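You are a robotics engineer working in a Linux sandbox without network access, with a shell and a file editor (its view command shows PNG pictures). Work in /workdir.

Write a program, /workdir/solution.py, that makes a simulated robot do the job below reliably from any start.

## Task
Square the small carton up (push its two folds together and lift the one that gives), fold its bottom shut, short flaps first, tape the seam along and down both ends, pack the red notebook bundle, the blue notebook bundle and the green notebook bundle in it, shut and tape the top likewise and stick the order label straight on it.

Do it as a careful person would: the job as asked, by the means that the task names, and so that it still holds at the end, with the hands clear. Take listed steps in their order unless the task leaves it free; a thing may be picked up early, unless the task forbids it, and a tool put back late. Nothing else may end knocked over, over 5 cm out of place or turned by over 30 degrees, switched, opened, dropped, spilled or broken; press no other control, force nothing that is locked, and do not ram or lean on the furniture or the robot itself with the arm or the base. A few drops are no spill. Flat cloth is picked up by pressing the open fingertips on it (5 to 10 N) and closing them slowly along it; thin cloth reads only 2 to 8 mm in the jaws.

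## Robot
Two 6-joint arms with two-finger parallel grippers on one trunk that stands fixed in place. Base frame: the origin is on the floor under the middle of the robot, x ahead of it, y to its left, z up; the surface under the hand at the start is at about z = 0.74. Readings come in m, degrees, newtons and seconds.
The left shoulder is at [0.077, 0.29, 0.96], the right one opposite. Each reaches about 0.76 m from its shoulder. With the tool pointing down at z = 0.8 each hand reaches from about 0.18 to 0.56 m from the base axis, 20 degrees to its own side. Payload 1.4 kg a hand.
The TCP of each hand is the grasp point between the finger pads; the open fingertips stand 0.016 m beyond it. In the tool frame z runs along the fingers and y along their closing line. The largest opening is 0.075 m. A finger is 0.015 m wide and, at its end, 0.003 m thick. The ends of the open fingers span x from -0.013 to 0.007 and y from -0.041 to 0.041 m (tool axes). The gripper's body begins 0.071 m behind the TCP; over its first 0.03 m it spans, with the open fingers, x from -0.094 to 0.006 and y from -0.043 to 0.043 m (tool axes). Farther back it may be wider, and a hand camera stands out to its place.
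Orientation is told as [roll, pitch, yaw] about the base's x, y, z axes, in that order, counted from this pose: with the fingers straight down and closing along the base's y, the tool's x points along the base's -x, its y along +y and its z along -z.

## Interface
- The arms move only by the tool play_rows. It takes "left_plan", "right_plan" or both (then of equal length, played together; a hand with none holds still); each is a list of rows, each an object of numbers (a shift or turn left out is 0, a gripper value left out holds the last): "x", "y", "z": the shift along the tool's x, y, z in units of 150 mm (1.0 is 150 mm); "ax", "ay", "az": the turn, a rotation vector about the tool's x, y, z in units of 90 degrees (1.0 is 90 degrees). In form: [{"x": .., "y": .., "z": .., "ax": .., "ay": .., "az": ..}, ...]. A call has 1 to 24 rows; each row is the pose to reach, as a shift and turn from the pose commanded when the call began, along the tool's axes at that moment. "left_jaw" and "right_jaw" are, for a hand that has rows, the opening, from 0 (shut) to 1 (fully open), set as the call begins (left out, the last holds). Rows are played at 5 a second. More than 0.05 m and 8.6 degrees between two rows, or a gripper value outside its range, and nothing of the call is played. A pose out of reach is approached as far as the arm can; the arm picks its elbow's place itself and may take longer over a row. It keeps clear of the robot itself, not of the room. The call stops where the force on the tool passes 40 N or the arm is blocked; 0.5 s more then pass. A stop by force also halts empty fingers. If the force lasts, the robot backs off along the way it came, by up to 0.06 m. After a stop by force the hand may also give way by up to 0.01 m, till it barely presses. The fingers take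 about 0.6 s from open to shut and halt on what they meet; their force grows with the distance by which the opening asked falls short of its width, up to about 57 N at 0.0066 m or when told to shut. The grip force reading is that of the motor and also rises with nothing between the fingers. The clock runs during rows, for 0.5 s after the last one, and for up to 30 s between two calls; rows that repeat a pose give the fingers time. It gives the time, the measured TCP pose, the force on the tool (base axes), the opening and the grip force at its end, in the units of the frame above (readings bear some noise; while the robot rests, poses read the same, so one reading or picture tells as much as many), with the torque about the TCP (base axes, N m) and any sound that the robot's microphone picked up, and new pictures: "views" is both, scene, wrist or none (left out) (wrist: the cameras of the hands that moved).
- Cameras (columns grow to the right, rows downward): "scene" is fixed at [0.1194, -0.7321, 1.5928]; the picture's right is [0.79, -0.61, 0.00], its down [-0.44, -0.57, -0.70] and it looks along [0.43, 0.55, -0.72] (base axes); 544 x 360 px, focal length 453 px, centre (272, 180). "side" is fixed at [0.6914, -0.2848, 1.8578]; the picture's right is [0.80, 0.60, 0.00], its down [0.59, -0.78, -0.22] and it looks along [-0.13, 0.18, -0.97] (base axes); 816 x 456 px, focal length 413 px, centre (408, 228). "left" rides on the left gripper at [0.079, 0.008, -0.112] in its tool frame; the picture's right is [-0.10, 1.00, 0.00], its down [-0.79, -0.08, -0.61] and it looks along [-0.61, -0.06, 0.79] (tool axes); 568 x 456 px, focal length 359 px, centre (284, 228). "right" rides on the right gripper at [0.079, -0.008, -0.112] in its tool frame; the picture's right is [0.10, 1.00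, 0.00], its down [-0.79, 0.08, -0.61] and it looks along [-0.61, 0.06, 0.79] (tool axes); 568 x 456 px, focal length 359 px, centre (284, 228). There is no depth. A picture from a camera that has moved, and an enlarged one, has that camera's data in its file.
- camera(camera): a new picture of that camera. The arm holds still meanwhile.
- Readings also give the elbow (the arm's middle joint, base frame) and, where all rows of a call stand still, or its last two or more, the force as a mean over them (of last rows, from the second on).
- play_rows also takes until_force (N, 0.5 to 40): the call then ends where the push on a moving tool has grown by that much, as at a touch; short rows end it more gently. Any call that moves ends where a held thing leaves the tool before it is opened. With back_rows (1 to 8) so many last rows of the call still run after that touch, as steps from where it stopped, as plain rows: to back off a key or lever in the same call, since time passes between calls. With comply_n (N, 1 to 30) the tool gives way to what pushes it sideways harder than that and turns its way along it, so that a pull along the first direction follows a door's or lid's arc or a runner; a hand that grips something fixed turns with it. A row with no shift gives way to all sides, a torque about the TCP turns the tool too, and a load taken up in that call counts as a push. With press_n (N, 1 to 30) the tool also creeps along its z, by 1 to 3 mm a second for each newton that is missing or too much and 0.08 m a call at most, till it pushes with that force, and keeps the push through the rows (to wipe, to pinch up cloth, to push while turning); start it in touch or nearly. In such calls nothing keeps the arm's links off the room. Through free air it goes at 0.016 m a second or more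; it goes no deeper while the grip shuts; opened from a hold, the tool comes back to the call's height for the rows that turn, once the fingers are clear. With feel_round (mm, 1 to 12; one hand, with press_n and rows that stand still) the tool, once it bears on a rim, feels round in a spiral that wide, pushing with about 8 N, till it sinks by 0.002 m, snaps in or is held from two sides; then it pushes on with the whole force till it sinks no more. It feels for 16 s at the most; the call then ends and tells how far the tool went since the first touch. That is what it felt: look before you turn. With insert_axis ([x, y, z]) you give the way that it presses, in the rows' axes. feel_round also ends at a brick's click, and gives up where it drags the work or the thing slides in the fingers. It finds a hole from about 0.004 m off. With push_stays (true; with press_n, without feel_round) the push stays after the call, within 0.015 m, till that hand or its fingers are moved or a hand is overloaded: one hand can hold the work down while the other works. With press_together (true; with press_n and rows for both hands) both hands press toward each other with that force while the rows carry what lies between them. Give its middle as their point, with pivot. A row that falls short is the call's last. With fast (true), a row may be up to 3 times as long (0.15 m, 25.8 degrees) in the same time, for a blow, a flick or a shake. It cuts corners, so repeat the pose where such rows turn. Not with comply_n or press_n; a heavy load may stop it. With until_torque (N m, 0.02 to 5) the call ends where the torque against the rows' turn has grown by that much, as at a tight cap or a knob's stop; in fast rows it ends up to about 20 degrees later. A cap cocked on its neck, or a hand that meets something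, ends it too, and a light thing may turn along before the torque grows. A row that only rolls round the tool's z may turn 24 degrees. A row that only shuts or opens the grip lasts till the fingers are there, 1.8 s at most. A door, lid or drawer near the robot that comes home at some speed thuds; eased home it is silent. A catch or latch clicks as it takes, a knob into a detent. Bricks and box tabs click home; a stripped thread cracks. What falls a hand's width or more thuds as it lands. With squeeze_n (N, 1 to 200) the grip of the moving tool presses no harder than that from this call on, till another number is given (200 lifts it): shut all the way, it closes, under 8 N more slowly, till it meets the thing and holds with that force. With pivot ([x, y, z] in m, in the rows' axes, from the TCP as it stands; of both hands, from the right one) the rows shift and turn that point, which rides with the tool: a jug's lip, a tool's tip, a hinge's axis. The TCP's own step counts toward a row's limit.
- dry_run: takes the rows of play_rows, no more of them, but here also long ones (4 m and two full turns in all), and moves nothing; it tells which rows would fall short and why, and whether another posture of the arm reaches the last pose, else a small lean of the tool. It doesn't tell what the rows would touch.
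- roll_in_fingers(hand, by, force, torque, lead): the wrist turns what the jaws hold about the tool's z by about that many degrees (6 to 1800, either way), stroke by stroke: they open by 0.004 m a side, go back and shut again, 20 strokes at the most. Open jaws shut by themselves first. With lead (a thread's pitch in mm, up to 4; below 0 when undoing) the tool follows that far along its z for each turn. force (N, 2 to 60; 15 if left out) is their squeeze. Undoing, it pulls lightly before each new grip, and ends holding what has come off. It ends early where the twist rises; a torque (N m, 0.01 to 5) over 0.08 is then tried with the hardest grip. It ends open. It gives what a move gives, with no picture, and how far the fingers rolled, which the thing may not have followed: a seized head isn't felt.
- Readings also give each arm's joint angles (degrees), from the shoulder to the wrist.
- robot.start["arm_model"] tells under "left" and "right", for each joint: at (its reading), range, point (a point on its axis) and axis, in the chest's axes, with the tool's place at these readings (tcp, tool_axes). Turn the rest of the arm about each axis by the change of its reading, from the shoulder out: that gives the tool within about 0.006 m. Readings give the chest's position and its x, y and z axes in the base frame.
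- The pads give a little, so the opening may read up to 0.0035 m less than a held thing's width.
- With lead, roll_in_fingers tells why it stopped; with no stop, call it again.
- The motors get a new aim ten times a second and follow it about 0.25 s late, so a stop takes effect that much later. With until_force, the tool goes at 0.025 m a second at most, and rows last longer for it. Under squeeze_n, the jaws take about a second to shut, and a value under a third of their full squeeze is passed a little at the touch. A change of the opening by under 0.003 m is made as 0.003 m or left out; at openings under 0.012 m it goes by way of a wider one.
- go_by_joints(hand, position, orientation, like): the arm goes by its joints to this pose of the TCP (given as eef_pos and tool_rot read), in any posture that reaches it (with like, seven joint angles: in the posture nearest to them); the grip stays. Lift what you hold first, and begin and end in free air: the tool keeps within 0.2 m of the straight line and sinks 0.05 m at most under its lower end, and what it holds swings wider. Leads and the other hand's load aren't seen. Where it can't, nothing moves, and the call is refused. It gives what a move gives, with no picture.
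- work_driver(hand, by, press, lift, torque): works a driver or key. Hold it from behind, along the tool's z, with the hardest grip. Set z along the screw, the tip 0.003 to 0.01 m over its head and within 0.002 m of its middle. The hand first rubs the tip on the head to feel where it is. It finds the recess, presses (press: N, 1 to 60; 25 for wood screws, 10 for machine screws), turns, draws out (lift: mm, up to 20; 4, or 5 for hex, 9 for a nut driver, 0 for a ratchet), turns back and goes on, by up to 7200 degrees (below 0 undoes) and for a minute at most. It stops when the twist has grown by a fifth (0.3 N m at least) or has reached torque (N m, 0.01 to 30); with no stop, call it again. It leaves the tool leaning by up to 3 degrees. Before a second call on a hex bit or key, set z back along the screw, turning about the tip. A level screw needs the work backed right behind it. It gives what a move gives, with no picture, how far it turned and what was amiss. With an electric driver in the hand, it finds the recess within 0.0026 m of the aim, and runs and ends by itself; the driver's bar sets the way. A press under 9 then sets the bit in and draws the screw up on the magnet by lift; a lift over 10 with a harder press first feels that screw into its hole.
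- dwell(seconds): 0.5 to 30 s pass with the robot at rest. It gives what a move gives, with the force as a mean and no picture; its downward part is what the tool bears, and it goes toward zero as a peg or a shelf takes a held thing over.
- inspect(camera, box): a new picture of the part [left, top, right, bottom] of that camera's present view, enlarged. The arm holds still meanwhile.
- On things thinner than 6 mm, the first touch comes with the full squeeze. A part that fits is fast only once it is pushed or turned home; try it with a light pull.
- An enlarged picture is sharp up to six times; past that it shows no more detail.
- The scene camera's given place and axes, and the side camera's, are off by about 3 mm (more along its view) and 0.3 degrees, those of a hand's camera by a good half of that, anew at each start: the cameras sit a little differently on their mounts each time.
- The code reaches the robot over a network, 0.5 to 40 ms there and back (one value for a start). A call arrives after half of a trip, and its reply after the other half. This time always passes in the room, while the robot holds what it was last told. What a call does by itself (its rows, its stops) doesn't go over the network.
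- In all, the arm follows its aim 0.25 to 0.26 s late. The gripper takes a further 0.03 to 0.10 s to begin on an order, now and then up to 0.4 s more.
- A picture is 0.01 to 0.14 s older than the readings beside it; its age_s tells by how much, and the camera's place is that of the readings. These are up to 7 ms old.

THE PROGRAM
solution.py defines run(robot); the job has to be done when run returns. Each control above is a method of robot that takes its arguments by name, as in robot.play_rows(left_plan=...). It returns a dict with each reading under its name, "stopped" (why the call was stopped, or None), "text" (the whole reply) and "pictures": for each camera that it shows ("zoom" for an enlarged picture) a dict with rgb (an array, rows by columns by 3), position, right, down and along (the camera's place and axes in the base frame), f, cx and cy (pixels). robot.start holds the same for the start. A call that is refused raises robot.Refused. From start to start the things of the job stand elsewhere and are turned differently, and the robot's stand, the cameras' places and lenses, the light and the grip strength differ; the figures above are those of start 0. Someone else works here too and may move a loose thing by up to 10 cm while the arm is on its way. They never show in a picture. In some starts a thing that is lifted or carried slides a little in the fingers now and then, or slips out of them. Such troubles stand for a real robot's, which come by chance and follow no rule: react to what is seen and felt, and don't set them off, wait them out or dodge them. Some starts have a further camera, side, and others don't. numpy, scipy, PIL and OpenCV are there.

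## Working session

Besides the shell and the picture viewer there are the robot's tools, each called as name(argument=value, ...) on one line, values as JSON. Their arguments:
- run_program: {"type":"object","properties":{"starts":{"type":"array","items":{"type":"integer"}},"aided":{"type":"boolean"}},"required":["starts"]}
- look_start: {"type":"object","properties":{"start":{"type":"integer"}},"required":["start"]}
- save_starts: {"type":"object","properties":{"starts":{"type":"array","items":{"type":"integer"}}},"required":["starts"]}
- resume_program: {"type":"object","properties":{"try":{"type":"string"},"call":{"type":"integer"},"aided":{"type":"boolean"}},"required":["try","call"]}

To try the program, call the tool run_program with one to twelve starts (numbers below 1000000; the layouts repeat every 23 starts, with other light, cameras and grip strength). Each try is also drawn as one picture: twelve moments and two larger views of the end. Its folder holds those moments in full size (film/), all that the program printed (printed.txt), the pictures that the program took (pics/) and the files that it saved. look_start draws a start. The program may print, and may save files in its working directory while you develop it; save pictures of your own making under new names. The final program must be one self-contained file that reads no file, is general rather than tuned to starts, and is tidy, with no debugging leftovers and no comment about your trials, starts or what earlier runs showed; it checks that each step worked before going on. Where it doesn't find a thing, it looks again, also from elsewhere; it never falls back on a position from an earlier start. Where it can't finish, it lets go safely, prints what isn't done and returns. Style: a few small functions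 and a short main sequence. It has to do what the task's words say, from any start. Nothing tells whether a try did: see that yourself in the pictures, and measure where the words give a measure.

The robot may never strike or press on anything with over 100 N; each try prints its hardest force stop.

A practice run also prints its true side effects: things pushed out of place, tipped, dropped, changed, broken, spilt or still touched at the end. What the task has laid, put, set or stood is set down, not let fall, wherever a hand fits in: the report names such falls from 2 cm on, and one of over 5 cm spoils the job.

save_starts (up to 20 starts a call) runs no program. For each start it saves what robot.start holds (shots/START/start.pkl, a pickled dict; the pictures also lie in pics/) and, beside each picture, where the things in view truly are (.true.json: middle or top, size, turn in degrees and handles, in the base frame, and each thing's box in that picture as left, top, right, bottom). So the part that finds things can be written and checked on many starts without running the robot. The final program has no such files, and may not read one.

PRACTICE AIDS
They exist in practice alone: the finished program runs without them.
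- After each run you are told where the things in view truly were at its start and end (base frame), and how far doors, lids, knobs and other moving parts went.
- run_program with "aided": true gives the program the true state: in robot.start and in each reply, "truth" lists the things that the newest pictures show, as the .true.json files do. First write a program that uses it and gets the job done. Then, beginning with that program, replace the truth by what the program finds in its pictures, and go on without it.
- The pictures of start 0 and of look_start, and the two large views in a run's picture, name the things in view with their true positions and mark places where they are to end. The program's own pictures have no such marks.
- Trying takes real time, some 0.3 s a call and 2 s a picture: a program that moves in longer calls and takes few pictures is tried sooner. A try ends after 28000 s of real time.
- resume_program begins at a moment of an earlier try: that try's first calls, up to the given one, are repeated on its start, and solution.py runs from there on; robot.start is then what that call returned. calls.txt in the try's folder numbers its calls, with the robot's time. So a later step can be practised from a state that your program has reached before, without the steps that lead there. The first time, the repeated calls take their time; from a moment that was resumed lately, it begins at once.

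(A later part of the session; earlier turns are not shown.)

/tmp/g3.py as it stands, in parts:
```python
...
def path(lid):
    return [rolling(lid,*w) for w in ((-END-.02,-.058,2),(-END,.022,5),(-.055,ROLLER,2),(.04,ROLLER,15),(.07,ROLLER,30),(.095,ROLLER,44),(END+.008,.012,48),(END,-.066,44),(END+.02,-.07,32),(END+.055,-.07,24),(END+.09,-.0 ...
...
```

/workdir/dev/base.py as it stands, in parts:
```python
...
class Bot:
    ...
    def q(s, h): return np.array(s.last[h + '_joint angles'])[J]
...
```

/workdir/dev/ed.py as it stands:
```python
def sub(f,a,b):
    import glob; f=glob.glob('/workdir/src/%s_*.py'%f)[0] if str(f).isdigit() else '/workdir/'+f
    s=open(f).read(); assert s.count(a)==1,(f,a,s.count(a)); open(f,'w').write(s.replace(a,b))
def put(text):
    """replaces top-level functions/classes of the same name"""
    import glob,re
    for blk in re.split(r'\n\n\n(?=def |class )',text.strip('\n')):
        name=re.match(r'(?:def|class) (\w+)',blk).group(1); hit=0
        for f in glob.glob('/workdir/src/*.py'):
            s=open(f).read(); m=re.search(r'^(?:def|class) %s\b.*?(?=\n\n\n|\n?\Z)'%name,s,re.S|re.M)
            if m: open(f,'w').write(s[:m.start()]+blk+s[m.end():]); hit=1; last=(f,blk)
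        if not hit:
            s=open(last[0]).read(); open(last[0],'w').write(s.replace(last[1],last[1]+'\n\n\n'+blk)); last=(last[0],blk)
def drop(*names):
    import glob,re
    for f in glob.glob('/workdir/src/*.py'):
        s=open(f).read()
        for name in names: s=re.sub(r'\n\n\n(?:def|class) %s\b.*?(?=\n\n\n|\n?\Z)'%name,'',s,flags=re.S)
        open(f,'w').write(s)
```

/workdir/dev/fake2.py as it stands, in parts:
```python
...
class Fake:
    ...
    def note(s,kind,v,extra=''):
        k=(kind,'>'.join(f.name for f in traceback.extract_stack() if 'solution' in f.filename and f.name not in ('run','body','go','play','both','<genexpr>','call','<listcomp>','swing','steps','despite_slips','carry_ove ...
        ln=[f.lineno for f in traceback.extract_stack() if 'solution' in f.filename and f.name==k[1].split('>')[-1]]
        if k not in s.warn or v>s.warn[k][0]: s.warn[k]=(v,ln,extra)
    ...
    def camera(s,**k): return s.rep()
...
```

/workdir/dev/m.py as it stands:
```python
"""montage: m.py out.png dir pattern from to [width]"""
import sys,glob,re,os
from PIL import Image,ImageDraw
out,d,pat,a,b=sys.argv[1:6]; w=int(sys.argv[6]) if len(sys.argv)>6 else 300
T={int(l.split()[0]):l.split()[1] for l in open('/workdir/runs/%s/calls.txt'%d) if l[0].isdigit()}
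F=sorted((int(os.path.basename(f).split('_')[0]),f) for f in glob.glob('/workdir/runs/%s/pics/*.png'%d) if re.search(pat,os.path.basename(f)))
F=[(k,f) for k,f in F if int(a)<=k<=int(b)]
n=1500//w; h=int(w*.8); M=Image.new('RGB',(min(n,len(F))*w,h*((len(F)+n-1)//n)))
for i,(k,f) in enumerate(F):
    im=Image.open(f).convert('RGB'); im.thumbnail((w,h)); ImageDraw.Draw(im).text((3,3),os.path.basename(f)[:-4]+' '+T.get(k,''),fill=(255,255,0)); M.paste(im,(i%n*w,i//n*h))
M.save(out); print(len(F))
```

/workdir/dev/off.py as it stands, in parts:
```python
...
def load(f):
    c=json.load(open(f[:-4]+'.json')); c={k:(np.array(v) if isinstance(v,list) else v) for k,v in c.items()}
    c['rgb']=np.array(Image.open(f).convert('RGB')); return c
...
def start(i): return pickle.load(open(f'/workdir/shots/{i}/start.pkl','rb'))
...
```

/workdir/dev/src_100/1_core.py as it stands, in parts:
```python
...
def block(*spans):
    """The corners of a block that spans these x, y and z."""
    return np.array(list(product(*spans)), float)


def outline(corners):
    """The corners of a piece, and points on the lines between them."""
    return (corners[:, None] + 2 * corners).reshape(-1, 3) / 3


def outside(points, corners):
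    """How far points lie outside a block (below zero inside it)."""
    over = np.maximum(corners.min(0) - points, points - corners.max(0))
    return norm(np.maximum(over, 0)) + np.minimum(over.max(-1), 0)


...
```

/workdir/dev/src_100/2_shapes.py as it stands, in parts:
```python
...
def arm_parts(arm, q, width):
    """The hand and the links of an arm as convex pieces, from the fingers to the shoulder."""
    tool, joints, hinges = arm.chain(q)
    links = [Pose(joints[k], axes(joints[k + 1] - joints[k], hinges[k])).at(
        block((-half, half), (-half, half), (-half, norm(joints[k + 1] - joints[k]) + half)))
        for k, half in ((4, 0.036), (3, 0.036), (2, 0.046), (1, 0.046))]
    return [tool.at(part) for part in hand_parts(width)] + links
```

View /tmp/a.png

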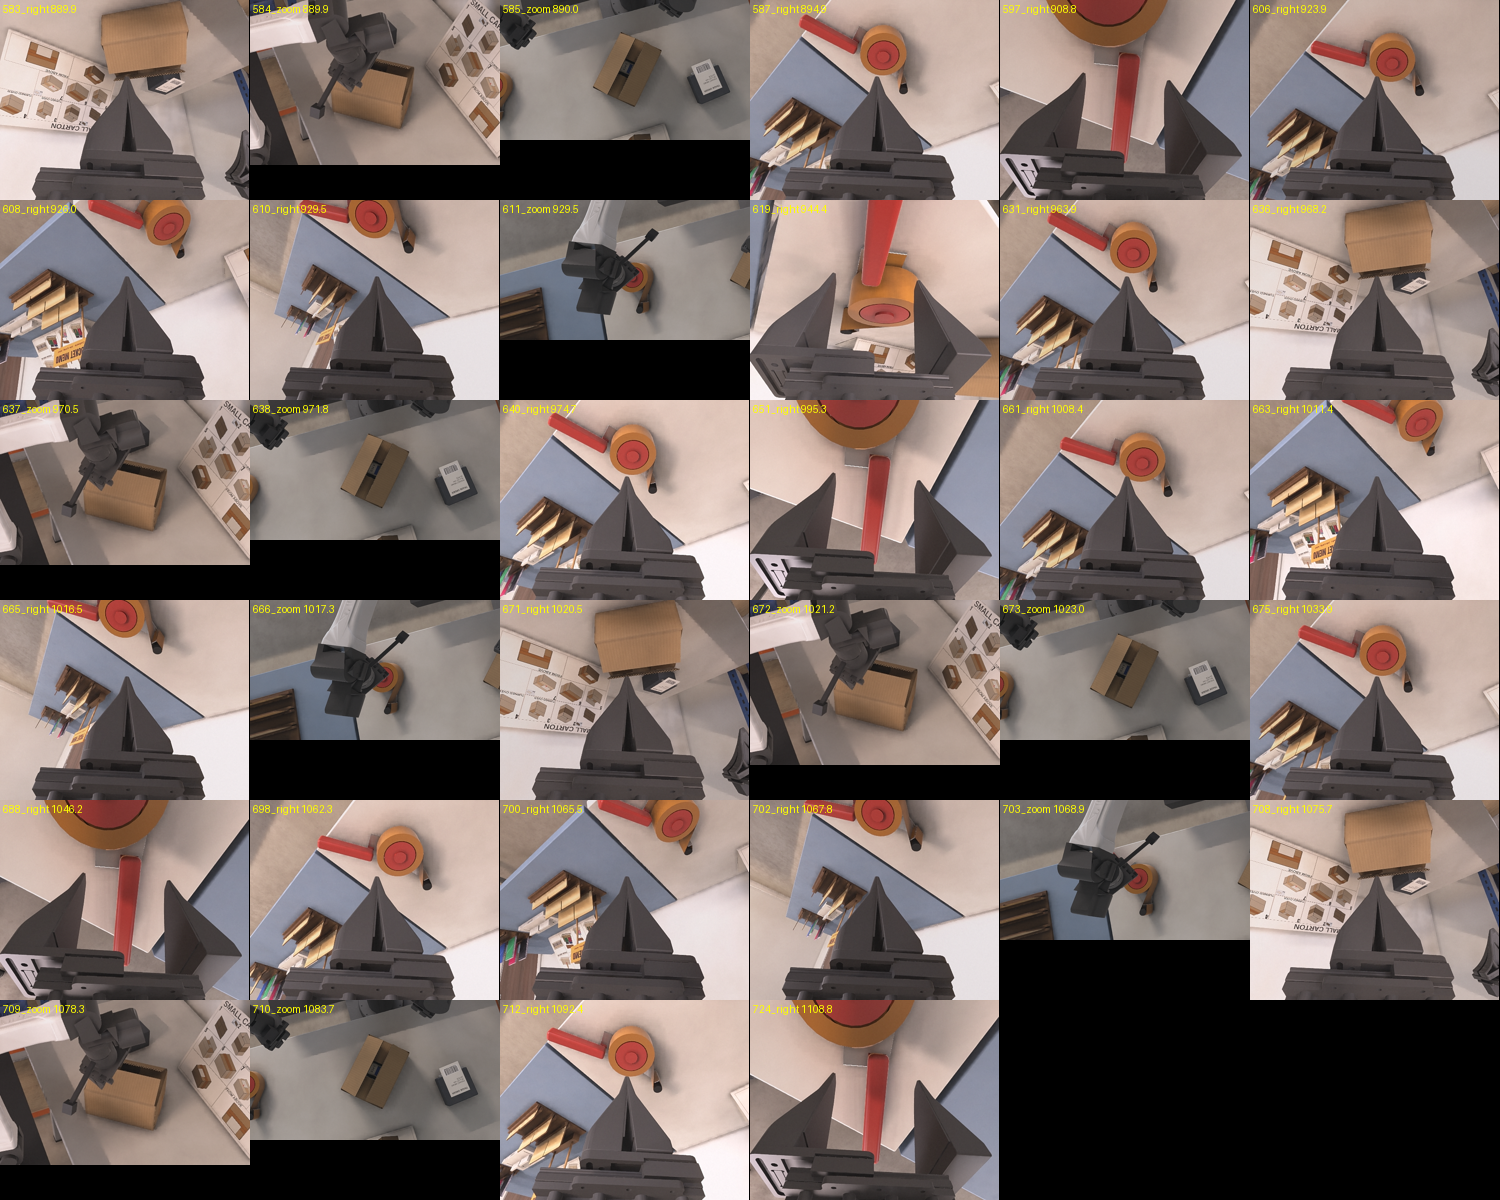

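View /tmp/b.png

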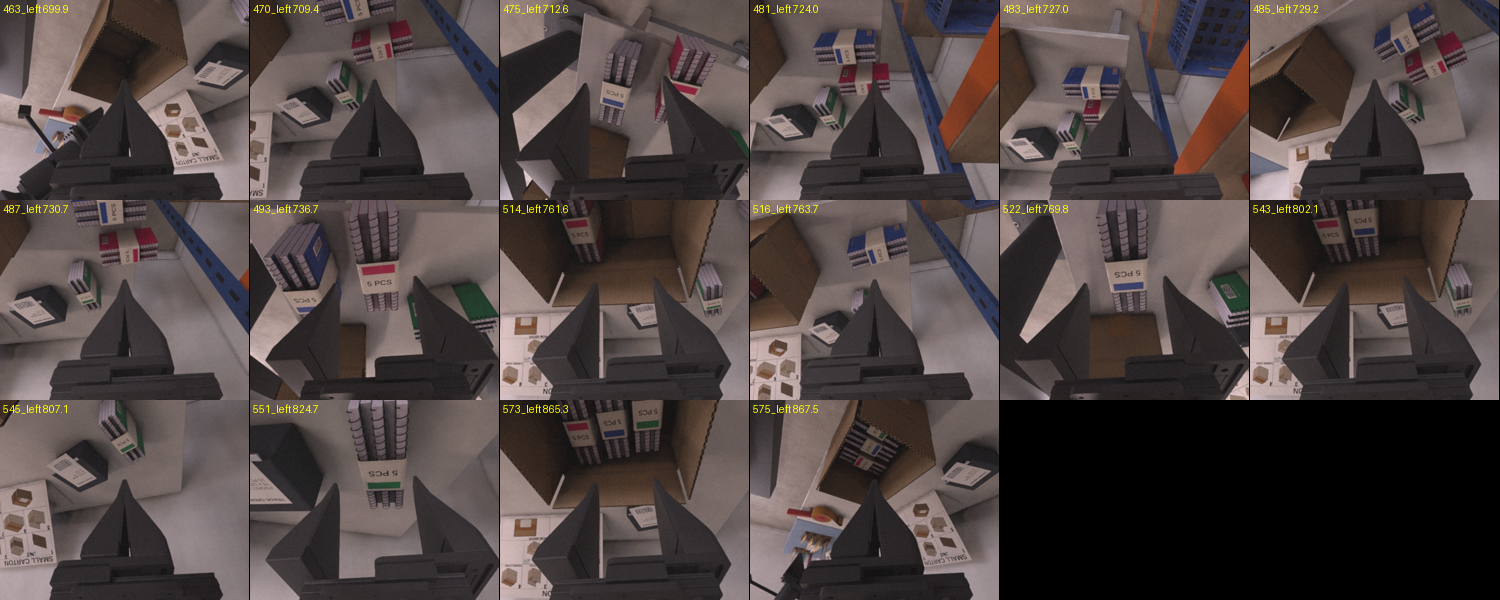

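```bash
cd /workdir && python3 - <<'E'
import glob,os
for d,lo,hi in(('101_start316',470,481),('101_start318',597,606),('101_start318',651,661),('101_start318',688,698),('101_start318',724,732)):
    d='runs/'+d
    F=sorted(int(os.path.basename(f).split('_')[0]) for f in glob.glob(d+'/pics/*.png')); F=[f for f in F if f]
    L=[l.split() for l in open(d+'/calls.txt') if l[0].isdigit()]
    C=[i for i,l in enumerate(L) if l[3] in('camera','inspect')]
    print(d,' | '.join('%s %s %s'%(l[0],l[1],l[3][:4]) for l in L[C[F.index(lo)]-2:C[F.index(hi)]+1]))
E
cat > solution.py <<'E'
def run(robot):
    print(robot.start["text"][:900])
    for c in ("scene", "side", "left", "right"):
        try: robot.camera(camera=c)
        except Exception: pass
E
sed -n 1,214p src/3_vision.py | grep -n "class Eyes" -A75
```

```text
runs/101_start316 421 643.0 play | 422 646.4 play | 423 646.5 came | 424 650.5 play | 425 651.6 play | 426 652.4 play | 427 653.3 play | 428 653.3 came | 429 654.7 play | 430 656.0 play | 431 659.8 play | 432 660.6 go_b | 433 660.6 came
runs/101_start318 543 827.2 play | 544 827.9 play | 545 828.0 came | 546 829.0 play | 547 830.7 play | 548 833.4 play | 549 834.8 play | 550 836.1 play | 551 837.7 play | 552 841.3 play | 553 842.0 go_b | 554 842.1 came
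runs/101_start318 595 908.0 play | 596 908.8 play | 597 908.8 came | 598 909.8 play | 599 910.5 play | 600 912.3 play | 601 915.0 play | 602 916.3 play | 603 917.8 play | 604 919.3 play | 605 923.1 play | 606 923.9 go_b | 607 923.9 came
runs/101_start318 631 963.9 play | 632 964.7 play | 633 964.7 came | 634 965.7 play | 635 966.4 play | 636 968.2 play | 637 970.5 play | 638 971.8 play | 639 973.2 play | 640 974.7 play | 641 978.5 play | 642 979.2 go_b | 643 979.3 came
runs/101_start318 666 1017.3 play | 667 1018.0 play | 668 1018.0 came | 669 1019.0 play | 670 1019.8 play | 671 1020.5 play | 672 1021.2 play | 673 1023.0 play | 674 1028.4 play | 675 1033.9 play | 676 1033.9 came
55:class Eyes:
56-    """Takes views with the cameras."""
57-
58-    def __init__(self, robot, hands):
59-        self.robot, self.hands = robot, hands
60-        self.fixed = {name: picture for name, picture in robot.start["pictures"].items() if name not in SIDE}
61-        self.turn = {name: np.eye(3) for name in self.fixed}
62-        self.cast = {name: View(picture, None).cast() for name, picture in robot.start["pictures"].items()}
63-
64-    def view(self, name, picture):
65-        pose = Pose(np.array(picture["position"]), axes(picture["along"], picture["right"]))
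66-        view = View(picture, pose)
67-        view.camera = name
68-        view.tint -= self.cast[name]
69-        if name in self.fixed:
70-            view.mount = pose
71-        else:
72-            arm = self.hands[name]
73-            view.mount = arm.reading.inverse() @ pose
74-            view.q = arm.q - arm.error
75-        self.place(view)
76-        parts = [part for arm in (self.hands.left, self.hands.right)
77-                 for part in arm_parts(arm, arm.q, arm.width)[:4 if arm.name == name else None]]
78-        ahead = [part for part in parts if view.pose.local(part)[:, 2].max() > 0.02]
79-        view.clear = cv2.dilate(view.covered(ahead), np.ones((19, 19))) == 0
80-        return view
81-
82-    def place(self, view):
83-        """Works out where a view's camera truly was."""
84-        if view.camera in self.fixed:
85-            view.pose = Pose(view.mount.p, self.turn[view.camera] @ view.mount.R)
86-        else:
87-            arm = self.hands[view.camera]
88-            view.pose = arm.tool(view.q + arm.error) @ view.mount.shifted(arm.camera_shift)
89-
90-    def take(self, name):
91-        return self.view(name, self.robot.camera(camera=name)["pictures"][name])
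92-
93-    def enlarged(self, target, radius):
94-        """What the fixed cameras see round a point."""
95-        views = []
96-        for name, picture in self.fixed.items():
97-            whole = self.view(name, picture)
98-            middle, half = whole.pixels(target), whole.f * radius / norm(target - whole.pose.p)
99-            box = np.clip([middle - half, middle + half], 0, whole.light.shape[::-1]).astype(int)
100-            if (box[1] - box[0]).min() > max(half, 20):
101-                views.append(self.view(name, self.robot.inspect(camera=name, box=box.ravel().tolist())["pictures"]["zoom"]))
102-        return views
103-
104-    def look(self, name, place, target, roll=0):
105-        """Takes a hand's camera to a place, turned to a target, and gives its view."""
106-        self.hands.swing(name, watching(self.hands[name], place, target, roll), **{name + "_jaw": 0})
107-        return self.take(name)
108-
109-
110-def watching(arm, place, target, roll=0):
111-    """The aim at which the camera, at about that place, sees the target clear of the fingers."""
112-    line = unit(np.subtract(target, place))
113-    R = rot(line, roll) @ axes(line, arm.points[0] - target - 0.5 * Z) @ rot(Y, 24)
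114-    return Pose(place + R @ [-0.079, 0, 0.126], R)
115-
116-
117-def climb(score, guesses, steps):
118-    """The best of the guesses, improved by ever smaller steps, and its score."""
119-    guesses, moves = np.array(guesses, float), np.diag(steps)[np.nonzero(steps)]
120-    moves = np.vstack([0 * moves[:1], moves, -moves])
121-    best, size = guesses[np.argmax(score(guesses))], 1.0
122-    while size > 0.03:
123-        scores = score(best + size * moves)
124-        best = best + size * moves[np.argmax(scores)]
125-        size /= 1 if np.argmax(scores) else 2
126-    return best, scores.max()
127-
128-
129-def fit_shape(views, masks, shape, guesses, steps, draw=View.covered):
130-    """The values with which shape(*values) covers the masks best, and how well it does."""
```

resume_program(try="101_start316", call=424)

```text
start 316: the program ran to its end; ended at 651 s after 4 calls; force stops 0; side effects: none; picture: runs/102_start316/film.png
truly, at the start (base frame, m): notebook bundle middle [0.514, -0.004, 0.786], turned 71.0 degrees; small carton inside top [0.475, -0.185, 0.823], turned -90.0 degrees; notebook bundle middle [0.384, 0.102, 0.786], turned -72.0 degrees; notebook bundle middle [0.603, 0.188, 0.786], turned -73.0 degrees; order label middle [0.666, 0.021, 0.815], turned -73.0 degrees; small carton left bottom flap middle [0.432, -0.154, 0.748], turned to 0.0 degrees (shut 90.0, open 0.0); small carton front bottom flap middle [0.428, -0.185, 0.742], turned to 0.0 degrees (shut 90.0, open 0.0); small carton back bottom flap middle [0.428, -0.344, 0.751], turned to 0.0 degrees (shut 90.0, open 0.0); small carton left wall middle [0.524, -0.155, 0.748], turned to 2.0 degrees (shut 90.0, open 0.0); small carton back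 wall middle [0.524, -0.345, 0.751], turned to 178.0 degrees (shut 90.0, open 0.0); small carton left top flap middle [0.617, -0.155, 0.748], turned to 0.0 degrees (shut 90.0, open 0.0); small carton front top flap middle [0.62, -0.185, 0.742], turned to 0.0 degrees (shut 90.0, open 0.0); small carton back top flap middle [0.62, -0.345, 0.751], turned to 0.0 degrees (shut 90.0, open 0.0)
truly, at the end (base frame, m): small carton middle [0.451, -0.035, 0.797], turned -91.0 degrees; notebook bundle middle [0.474, 0.3, 0.786], turned 7.0 degrees; small carton inside top [0.37, -0.033, 0.748], turned -91.0 degrees; notebook bundle middle [0.384, 0.26, 0.786], turned -175.0 degrees; notebook bundle middle [0.603, 0.188, 0.786], turned -73.0 degrees; order label middle [0.666, 0.021, 0.815], turned -73.0 degrees; small carton left top flap middle [0.371, 0.075, 0.89], turned to 0.1 degrees (shut 90.0, open 0.0); small carton left wall middle [0.371, 0.075, 0.797], turned to 87.6 degrees (shut 90.0, open 0.0); red tape gun middle [0.364, -0.653, 0.769], turned 18.0 degrees; parts bin middle [0.27, 0.59, 1.093], turned 0.0 degrees; small carton right top flap middle [0.368, -0.147, 0.89], turned to 1.4 degrees (shut 90.0, open 0.0); small carton front top flap middle [0.451, -0.035, 0.894], turned to 0.7 degrees (shut 90.0, open 0.0); small carton left bottom flap middle [0.372, 0.035, 0.746], turned to 89.9 degrees (shut 90.0, open 0.0); small carton back top flap middle [0.288, -0.038, 0.894], turned to 0.1 degrees (shut 90.0, open 0.0); small carton right wall middle [0.368, -0.148, 0.797], turned to 87.6 degrees (shut 90.0, open 0.0); small carton back wall middle [0.288, -0.038, 0.797], turned to 92.4 degrees (shut 90.0, open 0.0)
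truly, parts that move: small carton left bottom flap turns from 90 (shut) to 0 (open) degrees: 0 at the start, 0 to 118.1 on the way, 89.9 at the end; small carton front bottom flap turns from 90 (shut) to 0 (open) degrees: 0 at the start, -0.1 to 90.3 on the way, 90.2 at the end; small carton back bottom flap turns from 90 (shut) to 0 (open) degrees: 0 at the start, 0 to 90.3 on the way, 90.2 at the end; small carton left wall turns from 90 (shut) to 0 (open) degrees: 2 at the start, 2 to 135 on the way, 87.6 at the end; small carton back wall turns from 90 (shut) to 0 (open) degrees: 178 at the start, 45 to 178 on the way, 92.4 at the end; small carton left top flap turns from 90 (shut) to 0 (open) degrees: 0 at the start, -1.3 to 1.4 on the way, 0.1 at the end; small carton front top flap turns from 90 (shut) to 0 (open) degrees: 0 at the start, -0.5 to 5.1 on the way, 0.7 at the end; small carton back top flap turns from 90 (shut) to 0 (open) degrees: 0 at the start, -4.7 to 4 on the way, 0.1 at the end
time: 650.5
left_eef_pos: [0.4205, 0.3091, 0.9667]
left_tool_rot: [-12.4, -6.4, -73.0]
left_force: [-21.8, -8.3, 3.7]
left_wrist_torque: [2.02, -1.75, 1.63]
left_width: 0.0699
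left_grasp_force: 0.1
left_joint angles: [0.7, 33.1, 0.0, 65.1, 91.9, 80.2, -73.9]
left_elbow: [0.2241, 0.298, 1.1809]
right_eef_pos: [0.3216, -0.4595, 1.0434]
right_tool_rot: [-0.9, -23.9, 0.8]
right_force: [-0.5, 1.1, 1.0]
right_wrist_torque: [0.0, 0.0, 0.03]
right_width: 0.0
right_grasp_force: 44.2
right_joint angles: [-33.8, -2.0, 0.0, 92.3, 69.2, 77.4, -32.2]
right_elbow: [0.0691, -0.306, 1.224]
left joints allow a turn about the tool's z of: [30.0, -50.0]
chest position: [-0.0003, -0.0004, 0.9601]
chest axes: [[1.0, 0.0, 0.0006], [0.0, 1.0, 0.0004], [-0.0006, -0.0004, 1.0]]
```

```bash
cd /workdir && python3 dev/m.py /tmp/b.png 102_start316 '.' 1 999 375
```

```text
4
```

View /tmp/b.png

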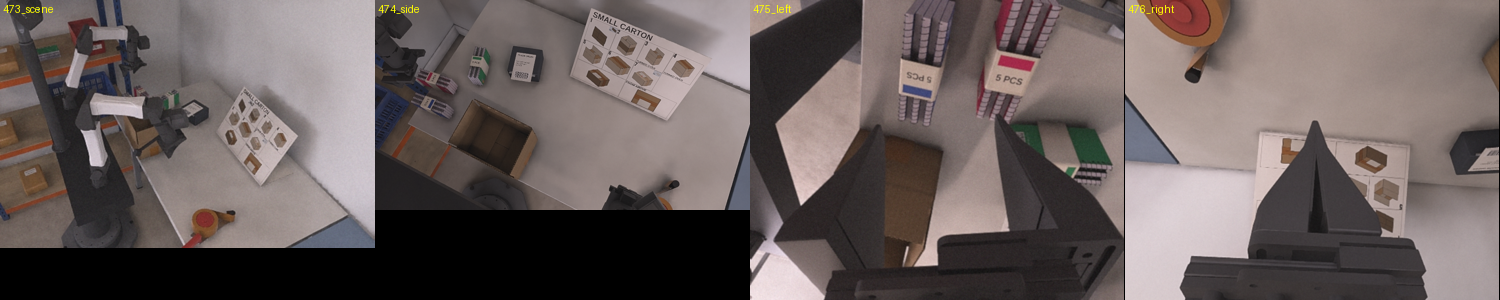

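```bash
cd /workdir && python3 - <<'E'
from PIL import Image
a=Image.open('runs/102_start316/pics/473_scene.png').crop((60,0,300,200)).resize((720,600),Image.LANCZOS)
b=Image.open('runs/102_start316/pics/474_side.png').crop((0,20,240,320)).resize((480,600),Image.LANCZOS)
M=Image.new('RGB',(1200,600));M.paste(a,(0,0));M.paste(b,(720,0));M.save('/tmp/b.png')
E
grep -n "left_edge\|def hand_parts\|def arm_parts\|ROBOT_STAND\|^BUNDLE" -A0 src/*.py; sed -n '/^def hand_parts/,/^def carton/p' src/2_shapes.py | head -40; sed -n '/^def find_bundle/,/^def find_label/p;/^def survey/,$p' src/4_find.py
```

```text
src/2_shapes.py:10:ROBOT_STAND = block((-0.06, 0.18), (-0.42, 0.42), (0.82, 0.893))
src/2_shapes.py:11:BUNDLE_HEIGHT, LABEL_HEIGHT, GUN_HEIGHT = 0.093, 0.075, 0.029
src/2_shapes.py:12:BUNDLE = block((-0.0635, 0.0635), (-0.022, 0.022), (-BUNDLE_HEIGHT, 0))
--
src/2_shapes.py:41:def hand_parts(width):
--
src/2_shapes.py:50:def arm_parts(arm, q, width):
--
src/3_vision.py:7:BUNDLE_COLOURS = {"red": Colour(-26, 14, 0.45), "blue": Colour(-114, 22, 0.33), "green": Colour(155, 25, 0.3)}
--
src/4_find.py:17:        self.near_edge = self.left_edge = None
--
src/4_find.py:198:    job.left_edge = table_edge(views, Y, np.arange(0.24, 0.496, 0.002), np.arange(0.3, 0.8, 0.01))
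--
src/5_stage.py:10:    things = [(Pose(ZERO), ROBOT_STAND), (job.label, FEEDER), (job.gun, GUN_HANDLE), (job.gun, GUN_ROLL)]
--
src/5_stage.py:89:        on_top = min(place.p[0] - job.near_edge, job.left_edge - place.p[1])
def hand_parts(width):
    """The fingers, body and camera of a hand as convex pieces, in the tool's axes."""
    finger = np.vstack([block((-0.005, 0.005), (0, 0.003), (0.016,)), block((-0.02,), (0, 0.007), (-0.006,)),
                        block((-0.094, 0.007), (-0.002, 0.023), (-0.055, -0.071))]) + width / 2 * Y
    return [finger, finger * [1, -1, 1], block((-0.094, 0.006), (-0.046, 0.046), (-0.065, -0.105)),
            block((-0.076, -0.012), (-0.032, 0.032), (-0.105, -0.16)),
            block((0, 0.07), (-0.012, 0.012), (-0.118, -0.132)), block((0.066, 0.107), (-0.024, 0.024), (-0.103, -0.145))]


def arm_parts(arm, q, width):
    """The hand and the links of an arm as convex pieces, from the fingers to the shoulder."""
    tool, joints, hinges = arm.chain(q)
    links = [Pose(joints[k], axes(joints[k + 1] - joints[k], hinges[k])).at(
        block((-half, half), (-half, half), (-half, norm(joints[k + 1] - joints[k]) + half)))
        for k, half in ((4, 0.036), (3, 0.036), (2, 0.046), (1, 0.046))]
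    return [tool.at(part) for part in hand_parts(width)] + links
def find_bundle(job, colour, near):
    job.bundles[colour] = seek(lambda *way: fit_bundle(look_down(job, "left", *way), colour),
                               np.r_[near[:2], TABLE + BUNDLE_HEIGHT], colour + " bundle")
    return job.bundles[colour]


def table_edge(views, normal, places, stretch):
    """The table's edge, as the longest straight change of colour square to that direction."""
    line = TABLE * Z + places[:, None, None] * normal + stretch[:, None] * (X + Y - normal)
    changes = []
    for view in views:
        images = (np.where(ndimage.binary_dilation(view.shows(CARD)), np.nan, view.light), view.light, view.tint.real, view.tint.imag)
        inner, outer = (np.array([view.sample(image, line + side * 0.004 * (X - Y)) for image in images]) for side in (1, -1))
        changes.append(np.tanh(8 * abs(inner - outer)[1:].sum(0)) + 0 * inner[0])
    changes = np.hstack(changes)
    score = np.nansum(changes, 1) / (np.isfinite(changes).sum(1) + 30)
    return places[np.argmax(score)]


def circle_views(job, name, target):
    """Views of a target with the arm's joints in many different places."""
    stations = ((0, 0.20, 0.42, 0), (14, 0.30, 0.33, 60), (-18, 0.22, 0.44, 75), (-35, 0.33, 0.30, 20), (-30, 0.18, 0.30, -30),
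                (-20, 0.32, 0.41, -70), (10, 0.17, 0.33, -75), (16, 0.28, 0.28, -25), (-5, 0.15, 0.27, 35), (-38, 0.26, 0.46, 0))
    return [job.eyes.look(name, from_shoulder(job.hands[name], target, -SIDE[name] * turn, reach, height), target, SIDE[name] * roll)
            for turn, reach, height, roll in stations]


def gauge_robot(job):
    """Finds the flat carton and, by it, the errors of the arms and cameras. Gives the views that this took."""
    eyes = job.eyes
    views = [eyes.view(name, picture) for name, picture in eyes.robot.start["pictures"].items()]
    for _ in range(3):
        flat = fit_flat(views[-4:])[0]
        middle = on_table(*flat).p
        rest(job, "left")
        views = circle_views(job, "right", middle)
        rest(job, "right")
        views += eyes.enlarged(middle, 0.25) + circle_views(job, "left", middle)
        flat, stray = calibrate(eyes, views, flat)
        if stray < 6:
            job.flat = on_table(*flat)
            return views
    raise Failed("the views of the flat carton do not agree")


def survey(job):
def survey(job):
    """Finds the edges of the table and all the things on it."""
    """Finds the edges of the table and all the things on it."""
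    views = gauge_robot(job) + [look_down(job, "left", np.array([x, y, TABLE + BUNDLE_HEIGHT]))
    views = gauge_robot(job) + [look_down(job, "left", np.array([x, y, TABLE + BUNDLE_HEIGHT]))
                                for x, y in ((0.36, 0.02), (0.56, 0.05), (0.52, 0.27), (0.36, 0.27))]
                                for x, y in ((0.36, 0.02), (0.56, 0.05), (0.52, 0.27), (0.36, 0.27))]
    for colour in BUNDLE_COLOURS:
    for colour in BUNDLE_COLOURS:
        place, sureness = surest(fit_bundle(view, colour) for view in views[-4:])
        place, sureness = surest(fit_bundle(view, colour) for view in views[-4:])
        job.bundles[colour] = place if sureness > SURE else find_bundle(job, colour, place.p)
        job.bundles[colour] = place if sureness > SURE else find_bundle(job, colour, place.p)
    place, sureness = surest(map(fit_label, views[-4:]))
    place, sureness = surest(map(fit_label, views[-4:]))
    job.label = place if sureness > SURE else find_label(job, place.p)
    job.label = place if sureness > SURE else find_label(job, place.p)
    found = [place.at(1.3 * BUNDLE + 0.015 * Z) for place in job.bundles.values()] + [job.label.at(1.1 * FEEDER)]
    found = [place.at(1.3 * BUNDLE + 0.015 * Z) for place in job.bundles.values()] + [job.label.at(1.1 * FEEDER)]
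    for view in views:
    for view in views:
        view.clear &= view.covered(found) == 0
        view.clear &= view.covered(found) == 0
    job.near_edge = table_edge(views, X, np.arange(0.19, 0.45, 0.002), np.arange(-0.6, 0.3, 0.01))
    job.near_edge = table_edge(views, X, np.arange(0.19, 0.45, 0.002), np.arange(-0.6, 0.3, 0.01))
    job.left_edge = table_edge(views, Y, np.arange(0.24, 0.496, 0.002), np.arange(0.3, 0.8, 0.01))
    job.left_edge = table_edge(views, Y, np.arange(0.24, 0.496, 0.002), np.arange(0.3, 0.8, 0.01))
    rest(job, "left")
    rest(job, "left")
    job.gun_home = find_gun(job, job.flat.p + [0.06, -0.38, 0])
    job.gun_home = find_gun(job, job.flat.p + [0.06, -0.38, 0])




def rest(job, name):
def rest(job, name):
    """Takes a hand up and aside."""
    """Takes a hand up and aside."""
    job.hands.swing(name, Pose(np.array([0.33, 0.22 if name == "left" else -0.45, 1.03]), pointing(0, -20)))
    job.hands.swing(name, Pose(np.array([0.33, 0.22 if name == "left" else -0.45, 1.03]), pointing(0, -20)))
```

View /tmp/b.png

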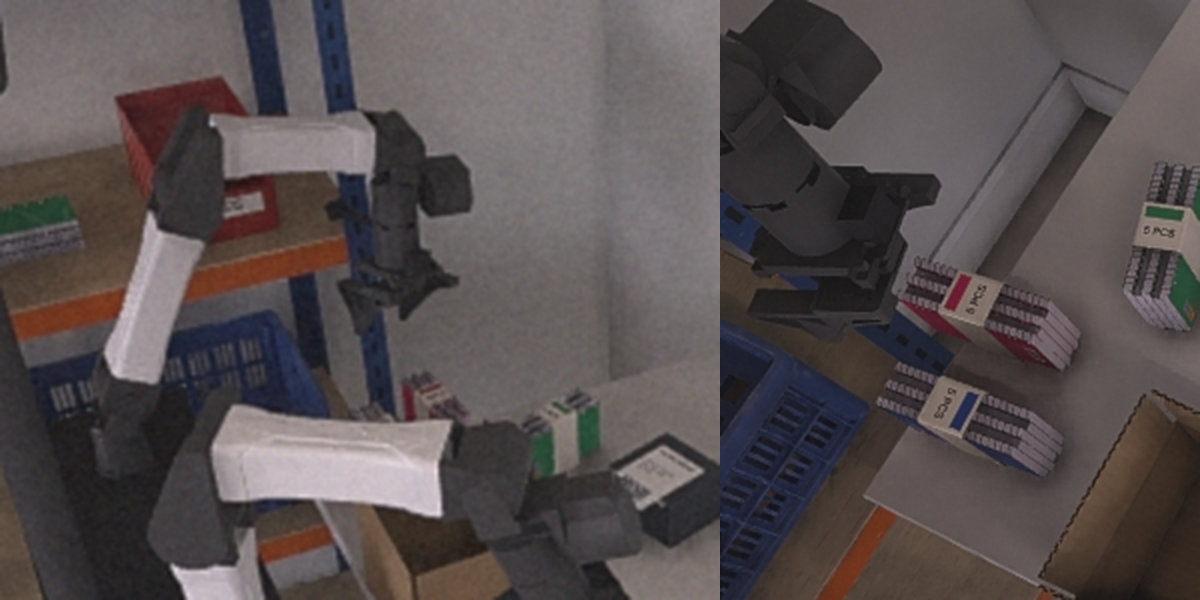

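```bash
cd /workdir && cat > /tmp/sh.py <<'E'
import json,numpy as np,cv2,glob
from PIL import Image
from scipy.optimize import minimize
def cam(f):
    j=json.load(open(f[:-4]+'.json')); return j,np.array(Image.open(f).convert('RGB')).astype(float)
j,im=cam('runs/102_start316/pics/473_scene.png'); print({k:v for k,v in j.items()})
E
python3 /tmp/sh.py | cut -c1-700; ls shots | tr '\n' ' '; ls shots/0 shots/0/pics; cat dev/fake2.py | head -70
```

```text
{'position': [-0.0262, -1.3222, 2.0051], 'right': [0.8929, -0.4502, 0.0], 'down': [-0.2939, -0.5828, -0.7576], 'along': [0.3411, 0.6765, -0.6527], 'f': 494.5, 'cx': 272.0, 'cy': 180.0, 'age_s': 0.053}
0 1 10 11 12 13 14 15 16 17 18 19 2 20 21 22 23 24 25 3 4 46 47 5 6 7 8 9 shots/0:
pics
start.pkl

shots/0/pics:
000_left.json
000_left.png
000_left.true.json
000_right.json
000_right.png
000_right.true.json
000_scene.json
000_scene.png
000_scene.true.json
000_side.json
000_side.png
000_side.true.json
"""kinematic stand-in for the dev solution.py: fake2.py start..."""
import sys,os,io,contextlib,traceback; sys.path.insert(0,'/workdir/dev')
import lib, numpy as np
S={'__name__':'sol'}; exec(compile(open('/workdir/solution.py').read(),'/workdir/solution.py','exec'),S)
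globals().update({k:v for k,v in S.items() if k!='__name__'})
import base
def edges(parts): return np.vstack([((p[:,None]*t+p[None]*(1-t)).reshape(-1,3)) for p in parts for t in (0,.25,.5)])
class Fake:
    class Refused(Exception): pass
    def __init__(s,n):
        s.n=n; s.start=lib.start(n); s.start['truth']=lib.truths(n); s.a={h:Arm(h,s.start) for h in SIDE}; s.q={h:s.a[h].q for h in SIDE}; s.c={h:s.a[h].reading for h in SIDE}; s.w={h:.075 for h in SIDE}; s.t=0; s.warn={}
        if RESUME:
            j=loadjob(RESUME); s.q={h:j.hands[h].told_q for h in SIDE}; s.c={h:j.hands[h].tool(j.hands[h].told_q) for h in SIDE}; s.w={h:j.hands[h].width for h in SIDE}; s.a={h:j.hands[h] for h in SIDE}
        s.shown=dict(s.q)
    def note(s,kind,v,extra=''):
        k=(kind,'>'.join(f.name for f in traceback.extract_stack() if 'solution' in f.filename and f.name not in ('run','body','go','play','both','<genexpr>','call','<listcomp>','swing','steps','despite_slips','carry_over','grip','settle')))
        ln=[f.lineno for f in traceback.extract_stack() if 'solution' in f.filename and f.name==k[1].split('>')[-1]]
        if k not in s.warn or v>s.warn[k][0]: s.warn[k]=(v,ln,extra)
    def rep(s):
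        r={k:v for k,v in s.start.items() if k!='arm_model'}; r['time']=s.t; r['stopped']=None; r['text']=''
        for h in SIDE:
            c=s.a[h].tool(s.shown[h]); r[h+'_eef_pos']=list(c.p); r[h+'_tool_rot']=list(base.to_rpy(c.R)); r[h+'_joint angles']=list(np.insert(s.shown[h],2,0)); r[h+'_width']=s.w[h]
        r['pictures']=dict(r['pictures'],zoom=r['pictures']['scene']); return r
    def play_rows(s,**kw):
        for h in SIDE:
            c0=s.c[h]
            if h+'_jaw' in kw: assert h+'_plan' in kw and 0<=kw[h+'_jaw']<=1; s.w[h]=kw[h+'_jaw']*0.075
            for w in kw.get(h+'_plan',[]):
                c=c0@Pose(np.array([w[k] for k in 'xyz'])*0.15,rot(np.array([w['a'+k] for k in 'xyz']),90)); assert c.steps_to(s.c[h],.05,8.6)<1,'row too long'; s.c[h]=c
        s.t+=.5+.2*len(kw.get('left_plan') or kw['right_plan']); return s.rep()
    def camera(s,**k): return s.rep()
    inspect=dwell=go_by_joints=camera
play=Hands.play
def checked(self,orders,options):
    F=self.robot.r; job=S['JOB']
    for rows in zip(*orders.values()):
        q={h:self[h].aim_q for h in SIDE}
        for arm,o in zip(orders,rows):
            q[arm.name]=o[1]; F.shown[arm.name]=o[1]-arm.error-arm.flex(o[1],o[0].push); a=norm(rotvec(arm.working(o[1]).R.T@o[0].R))
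            if a>4: F.note('relaxed '+arm.name,a,o[1].round())
            a=abs(o[1]-arm.error+arm.lead(o[1],o[0].push)-np.clip(o[1]-arm.error+arm.lead(o[1],o[0].push),*arm.limits.T)).max()
            if a>2: F.note('clipped '+arm.name,a,o[1].round())
        B={}
        for h in SIDE:
            k=type('K',(),{'chain':lambda _,q,a=self[h]:(lambda t,p,x:(t.p,t.R,p,x))(*a.chain(q))})(); w=options.get(h+'_jaw',F.w[h]/.075)*.075; B[h]=base.arm_balls(k,q[h],w)
            if self[h] in orders:
                g=base.box_gap(B[h],base.BODY).min()
                if g<.012: F.note('body '+h,-g*1e3)
                H=self[h].tool(q[h]).at(np.vstack([outline(p) for p in hand_parts(w)])); g=min(outside(H,block((0,.125),(y-.06,y+.06),(.89,1.0))).min() for y in (.3,-.3))
                if g<.015: F.note('armbase '+h,-g*1e3)
                g=(B[h][:,2]-B[h][:,3]).min()-.74
                if g<-.011: F.note('table '+h,-g*1e3)
                if (B[h][:,1]+B[h][:,3]).max()>.5: F.note('shelf',(B[h][:,1]+B[h][:,3]).max())
                for nm,(P,C) in (S['obstacles'](job) if 'obstacles' in S else {}).items():
                    g=(outside(P.local(B[h][:,:3]),C)-B[h][:,3]).min()
                    if g<.004 and not (self[h].weight or {'pick','set_down'}&{f.name for f in traceback.extract_stack()}): F.note(nm+' '+h,-g*1e3)
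        stack={f.name for f in traceback.extract_stack()}
        if norm(self.right.tip.p)>.1:
            G=self.right.working(q['right'])@Pose(GUN_ROLLER,TAPING_GRIP.R).inverse(); GB=np.c_[G.at(S['GUNB'][:,:3]),S['GUNB'][:,3]]
            g=base.ball_gap(GB,B['left'])
            if g<.015: F.note('gun left',-g*1e3)
            g=base.box_gap(GB,base.BODY).min()
            if g<.015: F.note('gun body',-g*1e3)
            g=G.at(np.vstack([GUN_ROLL,block((-0.06, 0.013), (-0.013, 0.035), (-0.029, 0.029)),GUN_HANDLE]))[:,2].min()-.74
            if g<.02: F.note('gun table',-g*1e3)
            if {'swing','bring_gun','lay_gun_down'}&stack: B['right']=np.vstack([B['right'],GB])
        if {'swing','bring_gun','lay_gun_down'}&stack and job.carton is not None and 'SHAPE' in S:
            for arm in orders:
                b=B[arm.name]; g=(outside(job.carton.local(b[:,:3]),S['SHAPE'])-b[:,3]).min()
                if g<.012: F.note('carton '+arm.name,-g*1e3)
```

```bash
cd /workdir && cat > /tmp/sh.py <<'E'
import json,numpy as np,cv2,glob
from PIL import Image
def cam(f):
    j=json.load(open(f[:-4]+'.json')); return j,np.array(Image.open(f).convert('RGB')).astype(float)
def px(j,P):
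    d=P-j['position']; z=d@j['along']; return np.stack([j['cx']+j['f']*(d@j['right'])/z,j['cy']+j['f']*(d@j['down'])/z],-1),z
bins={}
for n in range(23):
    for f in glob.glob('shots/%d/pics/*.true.json'%n):
        t=json.load(open(f)); t=t if isinstance(t,list) else t.get('things',t)
        for o in t:
            if 'bin' in o.get('name',''): bins[n]=o.get('middle')
print(bins)
xs,ys=np.meshgrid(np.arange(.3,.65,.002),np.arange(.3,.6,.002),indexing='ij')
for d in sorted(glob.glob('runs/10[01]_*')):
    S=np.zeros(xs.shape);N=S.copy()
    for f in glob.glob(d+'/pics/0[0-9][0-9]_left.png')+glob.glob(d+'/pics/000_s*.png')+glob.glob(d+'/pics/[45]*_left.png'):
        j,im=cam(f); im+=4; m=((im[...,2]/im[...,0]>1.5)&(im[...,2]/im[...,1]>1.15)).astype(np.float32); w=1 if 'left' in f else 4
        for z in np.arange(.8,1.3,.04):
            p,zz=px(j,np.stack([xs,ys,0*xs+z],-1)); v=cv2.remap(m,p[...,0].astype('f4'),p[...,1].astype('f4'),1,borderValue=np.nan); v[zz<.05]=np.nan
            S+=w*np.nan_to_num(v);N+=w*np.isfinite(v)
    S=cv2.blur(S,(15,15)); k=np.unravel_index(S.argmax(),S.shape); n=int(d[-3:])
    print(n,n%23,round(xs[k],3),round(ys[k],3),round(S[k]),N[k],bins.get(n%23))
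E
python3 /tmp/sh.py
```

```text
{}
300 1 0.432 0.474 30 69.0 None
301 2 0.432 0.598 35 84.0 None
302 3 0.388 0.48 50 106.0 None
303 4 0.43 0.472 33 77.0 None
304 5 0.386 0.432 44 81.0 None
305 6 0.384 0.47 10 58.0 None
306 7 0.43 0.554 33 76.0 None
307 8 0.432 0.514 54 100.0 None
308 9 0.372 0.392 36 86.0 None
309 10 0.432 0.522 37 98.0 None
310 11 0.378 0.574 28 66.0 None
311 12 0.438 0.496 51 72.0 None
312 13 0.432 0.37 66 107.0 None
313 14 0.538 0.486 50 102.0 None
314 15 0.426 0.3 42 137.0 None
315 16 0.448 0.56 37 85.0 None
316 17 0.438 0.424 66 109.0 None
317 18 0.402 0.49 11 68.0 None
318 19 0.378 0.524 55 99.0 None
319 20 0.436 0.518 44 99.0 None
320 21 0.384 0.598 35 98.0 None
321 22 0.434 0.388 44 80.0 None
322 0 0.428 0.458 27 100.0 None
```

```bash
cd /workdir && sed -n '71,200p' dev/fake2.py | cut -c1-420; sed -n '1,62p' src/4_find.py
```

```text
        g=base.ball_gap(B['left'],B['right'])
        if g<.04: F.note("arms",-g*1e3)
    return play(self,orders,options)
Hands.play=checked
if os.path.exists('/workdir/dev/stubs.py'): exec(open('/workdir/dev/stubs.py').read(),S)
for n in sys.argv[1:]:
    F=Fake(int(n)); out=io.StringIO()
    try:
        with contextlib.redirect_stdout(out): S['run'](F)
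    except Exception as e: print('CRASH',repr(e),[(f.lineno,f.line[:80]) for f in traceback.extract_tb(e.__traceback__)][-3:])
    print('fake',n,'t=%.0f'%F.t,*[l for l in out.getvalue().split('\n') if os.environ.get('V') or 'FAILED' in l],sep='\n' if os.environ.get('V') else ' ')
    for k,v in F.warn.items(): print('   ',*k,'%.3g'%v[0],*v[1:])


# ---------------------------------------------------------------- finding things

SURE = 0.75
Sighting = namedtuple("Sighting", "place sureness")


class Job:
    """The robot, and what is known of the table and the things on it."""

    def __init__(self, robot):
        self.hands = Hands(robot)
        self.eyes = Eyes(robot, self.hands)
        self.flat = self.carton = self.stance = self.gun = self.gun_home = self.label = None
        self.bundles, self.skew, self.views = {}, 0.0, []
        self.near_edge = self.left_edge = None

    @property
    def lid(self):
        """The middle of the standing carton's upper opening."""
        return self.carton.shifted((2 * HALF_HEIGHT + FLAP * cos(self.stance.lower)) * Z)


def from_shoulder(arm, target, turn, reach, height):
    """A place at that reach from the shoulder and height over the table, turned aside from the way to the target."""
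    way = heading(target - arm.points[0]) + turn
    return np.array([*arm.points[0][:2], TABLE]) + [reach * cos(way), reach * sin(way), height]


def look_down(job, name, target, turn=0, height=0.40):
    """A hand's view of a place on the table, from as steeply above as the arm can."""
    arm = job.hands[name]
    reach = np.clip(norm((target - arm.points[0])[:2]) - 0.17, 0.14, 0.34)
    return job.eyes.look(name, from_shoulder(arm, target, turn, reach, height), target)


def fit_flat(views):
    guesses = block(np.arange(0.3, 0.71, 0.05), np.arange(-0.5, 0.11, 0.05), range(-60, 61, 20))
    return fit_shape(views, [view.shows(CARD) & ~view.shows(TAPE) for view in views],
                     lambda *place: [on_table(*place).at(FLAT_CARTON[-1])], guesses, (0.02, 0.02, 8))


def fit_bundle(view, colour):
    """A bundle, by the coloured patch on its band and the gaps between its notebooks; and how sure that is."""
    hue = BUNDLE_COLOURS[colour]
    strength = (view.tint * np.exp(-1j * np.radians(hue.hue))).real
    patch = across_rim(block((0.0062, 0.0168), (-0.0165, 0.0165), (0,)), (0.001, 0.0025))
    gaps = np.array([[(x, y + beside, 0), (x, y, 0)] for x in np.outer((-1, 1), np.arange(0.026, 0.06, 0.003)).ravel()
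                     for y in (-0.009, 0.009) for beside in (-0.009, 0.009)])
    band = np.array([[(end * (0.021 - by), y, 0), (end * (0.021 + by), y, 0)]
                     for end in (-1, 1) for y in (-0.009, 0.009) for by in (0.0015, 0.004)])
    guesses = [(x - 0.0115 * cos(yaw), y - 0.0115 * sin(yaw), yaw)
               for x, y in blobs(view, view.shows(hue), BUNDLE_HEIGHT) for yaw in range(0, 360, 6)]

    def score(places):
        return sum(share * contrast(view, image, pairs, places, BUNDLE_HEIGHT)
                   for share, image, pairs in ((0.5, strength, patch), (0.3, view.light, gaps), (0.2, view.light, band)))

    place, sureness = climb(score, guesses or [ZERO], (0.002, 0.002, 2))
    return Sighting(on_table(*place, BUNDLE_HEIGHT), sureness)
```

```bash
cd /workdir && cat dev/stubs.py | cut -c1-260 | head -50; python3 - <<'E'
import sys; sys.path.insert(0,'dev')
from ed import *
sub('dev/fake2.py',"""                if (B[h][:,1]+B[h][:,3]).max()>.5: F.note('shelf',(B[h][:,1]+B[h][:,3]).max())
""","""                if h=='left':
                    ne,le=EDGES[F.n%23]; P=np.vstack([outline(p) for p in arm_parts(self[h],q[h],w)])
                    for nm,C in (('post',block((ne+.125,ne+.172),(le+.068,le+.11),(0,2))),('board',block((-.6,ne+.17),(le+.068,1),(.97,1.05)))):
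                        g=outside(P,C); k=g.argmin()
                        if g[k]<.02: F.note('SHELF '+nm,-g[k]*1e3,P[k].round(2))
""")
E
```

```text
def calibrate(eyes, views, flat): return flat, 0
def circle_views(job, name, target): return []
GUNS={14:(.863,-.605,16),18:(.663,-.456,10),21:(.584,-.587,-7),22:(.713,-.666,21),2:(.615,-.603,10),5:(.628,-.72,-6),9:(.627,-.696,-6)}
def fit_flat(views):
    if JOB.flat: return np.r_[JOB.flat.p[:2],JOB.flat.yaw],1
    T=TAP.start['truth']; t=next(t for t in T if t['name']=='small carton left wall'); b=next(t for t in T if t['name']=='small carton back wall'); u=unit(np.subtract(t['centre'],b['centre']))
    return np.r_[(t['centre']-.11*u)[:2],heading(u)-90],1
def sight_gun(job,target,turn):
    t=tr('red tape gun'); look_down(job,'right',target,turn)
    if JOB.gun is not None: return (JOB.gun if abs(JOB.gun.p[2]-.769)<.002 else tgun(0)),1
    return on_table(*GUNS.get(TAP.r.n) or (np.r_[(t['handles'][0]-rot(Z,t['yaw'])@[-.23,.0435,0])[:2],t['yaw']] if t else GUNS[2]),GUN_HEIGHT),1
def fit_label(view): t=tr('order label'); return Sighting(on_table(*t['centre'][:2],t['yaw']+90,LABEL_HEIGHT),1)
def fit_bundle(view,c):
    if c in JOB.bundles: return Sighting(JOB.bundles[c],1)
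    B=[t for t in TAP.start['truth'] if t['name']=='notebook bundle']+[dict(centre=[.35,.33],yaw=90),dict(centre=[.5,.33],yaw=90)]; t=B[list(BUNDLE_COLOURS).index(c)]; return Sighting(on_table(*t['centre'][:2],t['yaw']+90,BUNDLE_HEIGHT),1)
def table_edge(views,n,*a): return {14:(.385,.39),22:(.288,.286),9:(.234,.29)}.get(TAP.r.n,(.235,.34))[int(n[1])]
def find_carton(job,guess,*stances):
    job.stance=upper,lower,lying=(stances or [job.stance])[0]
    globals()['SHAPE']=block((-.136,.136),(-.114,.114),(0,.168)) if lying else block((-.084,.084),(-.114,.114),(0,.112+.08*cos(lower)+.08*cos(min(upper))))
    job.carton=on_table(*guess.p[:2],guess.yaw)
    carton_views(job,guess.p+.09*Z); job.skew=0; return 1
GUN_NOSE = block((-0.06, 0.013), (-0.013, 0.035), (-0.029, 0.029))
def tape_seen(job): return [view_from_side(job, name, job.lid.at(side * HALF_LENGTH * Y - 0.04 * Z), 0.27) for name, side in SIDE.items()]
Eyes.take=lambda s,n:None
Eyes.enlarged=lambda s,*a:[]
Hands.grip0=Hands.grip
def grip(s,name,w,**k): return s.grip0(name,w or (.0435 if name=='left' else .021),**k) if {'pick','right_gun'} & {f.name for f in traceback.extract_stack()} else s.grip0(name,w,**k)
Hands.grip=grip
GUNB = np.array([(0, 0, n, .014) for n in (-.016, .016)] + [(-.03, .018, 0, .028), (-.103, .063, 0, .056)] + [(a, .0435, 0, .018) for a in (-.17, -.2, -.23, -.255, -.278)])
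pick0=pick
def pick(job,name,aim,width,opening,still,*a): return pick0(job,name,aim,width,opening,lambda v:True,*a)
class NoView:
    clear=np.ones(2,bool)
    def covered(s,c): return 0
    def shows(s,c): pass
Eyes.take=lambda s,n:NoView()
def blobs(*a): return JOB.carton.at([(0,y,0) for y in (-.052,0,.056)])[:,:2]
def gunlog(tag): pass
RNG=np.random.default_rng(0)
def tgun(t): return on_table(RNG.uniform(.4,.58),RNG.uniform(-.6,-.42),RNG.uniform(0,360),.029)@Pose(ZERO,rot(X,180*RNG.integers(2)))@Pose(-GUN_MIDDLE)
def label_on_feeder(job): return job.hands.left.width>.01
def label_seen(*a): return True
def fit_seam(view,lid): return Sighting(lid,1.)
def band_edges(view,m,*a): return np.zeros(len(m))
```

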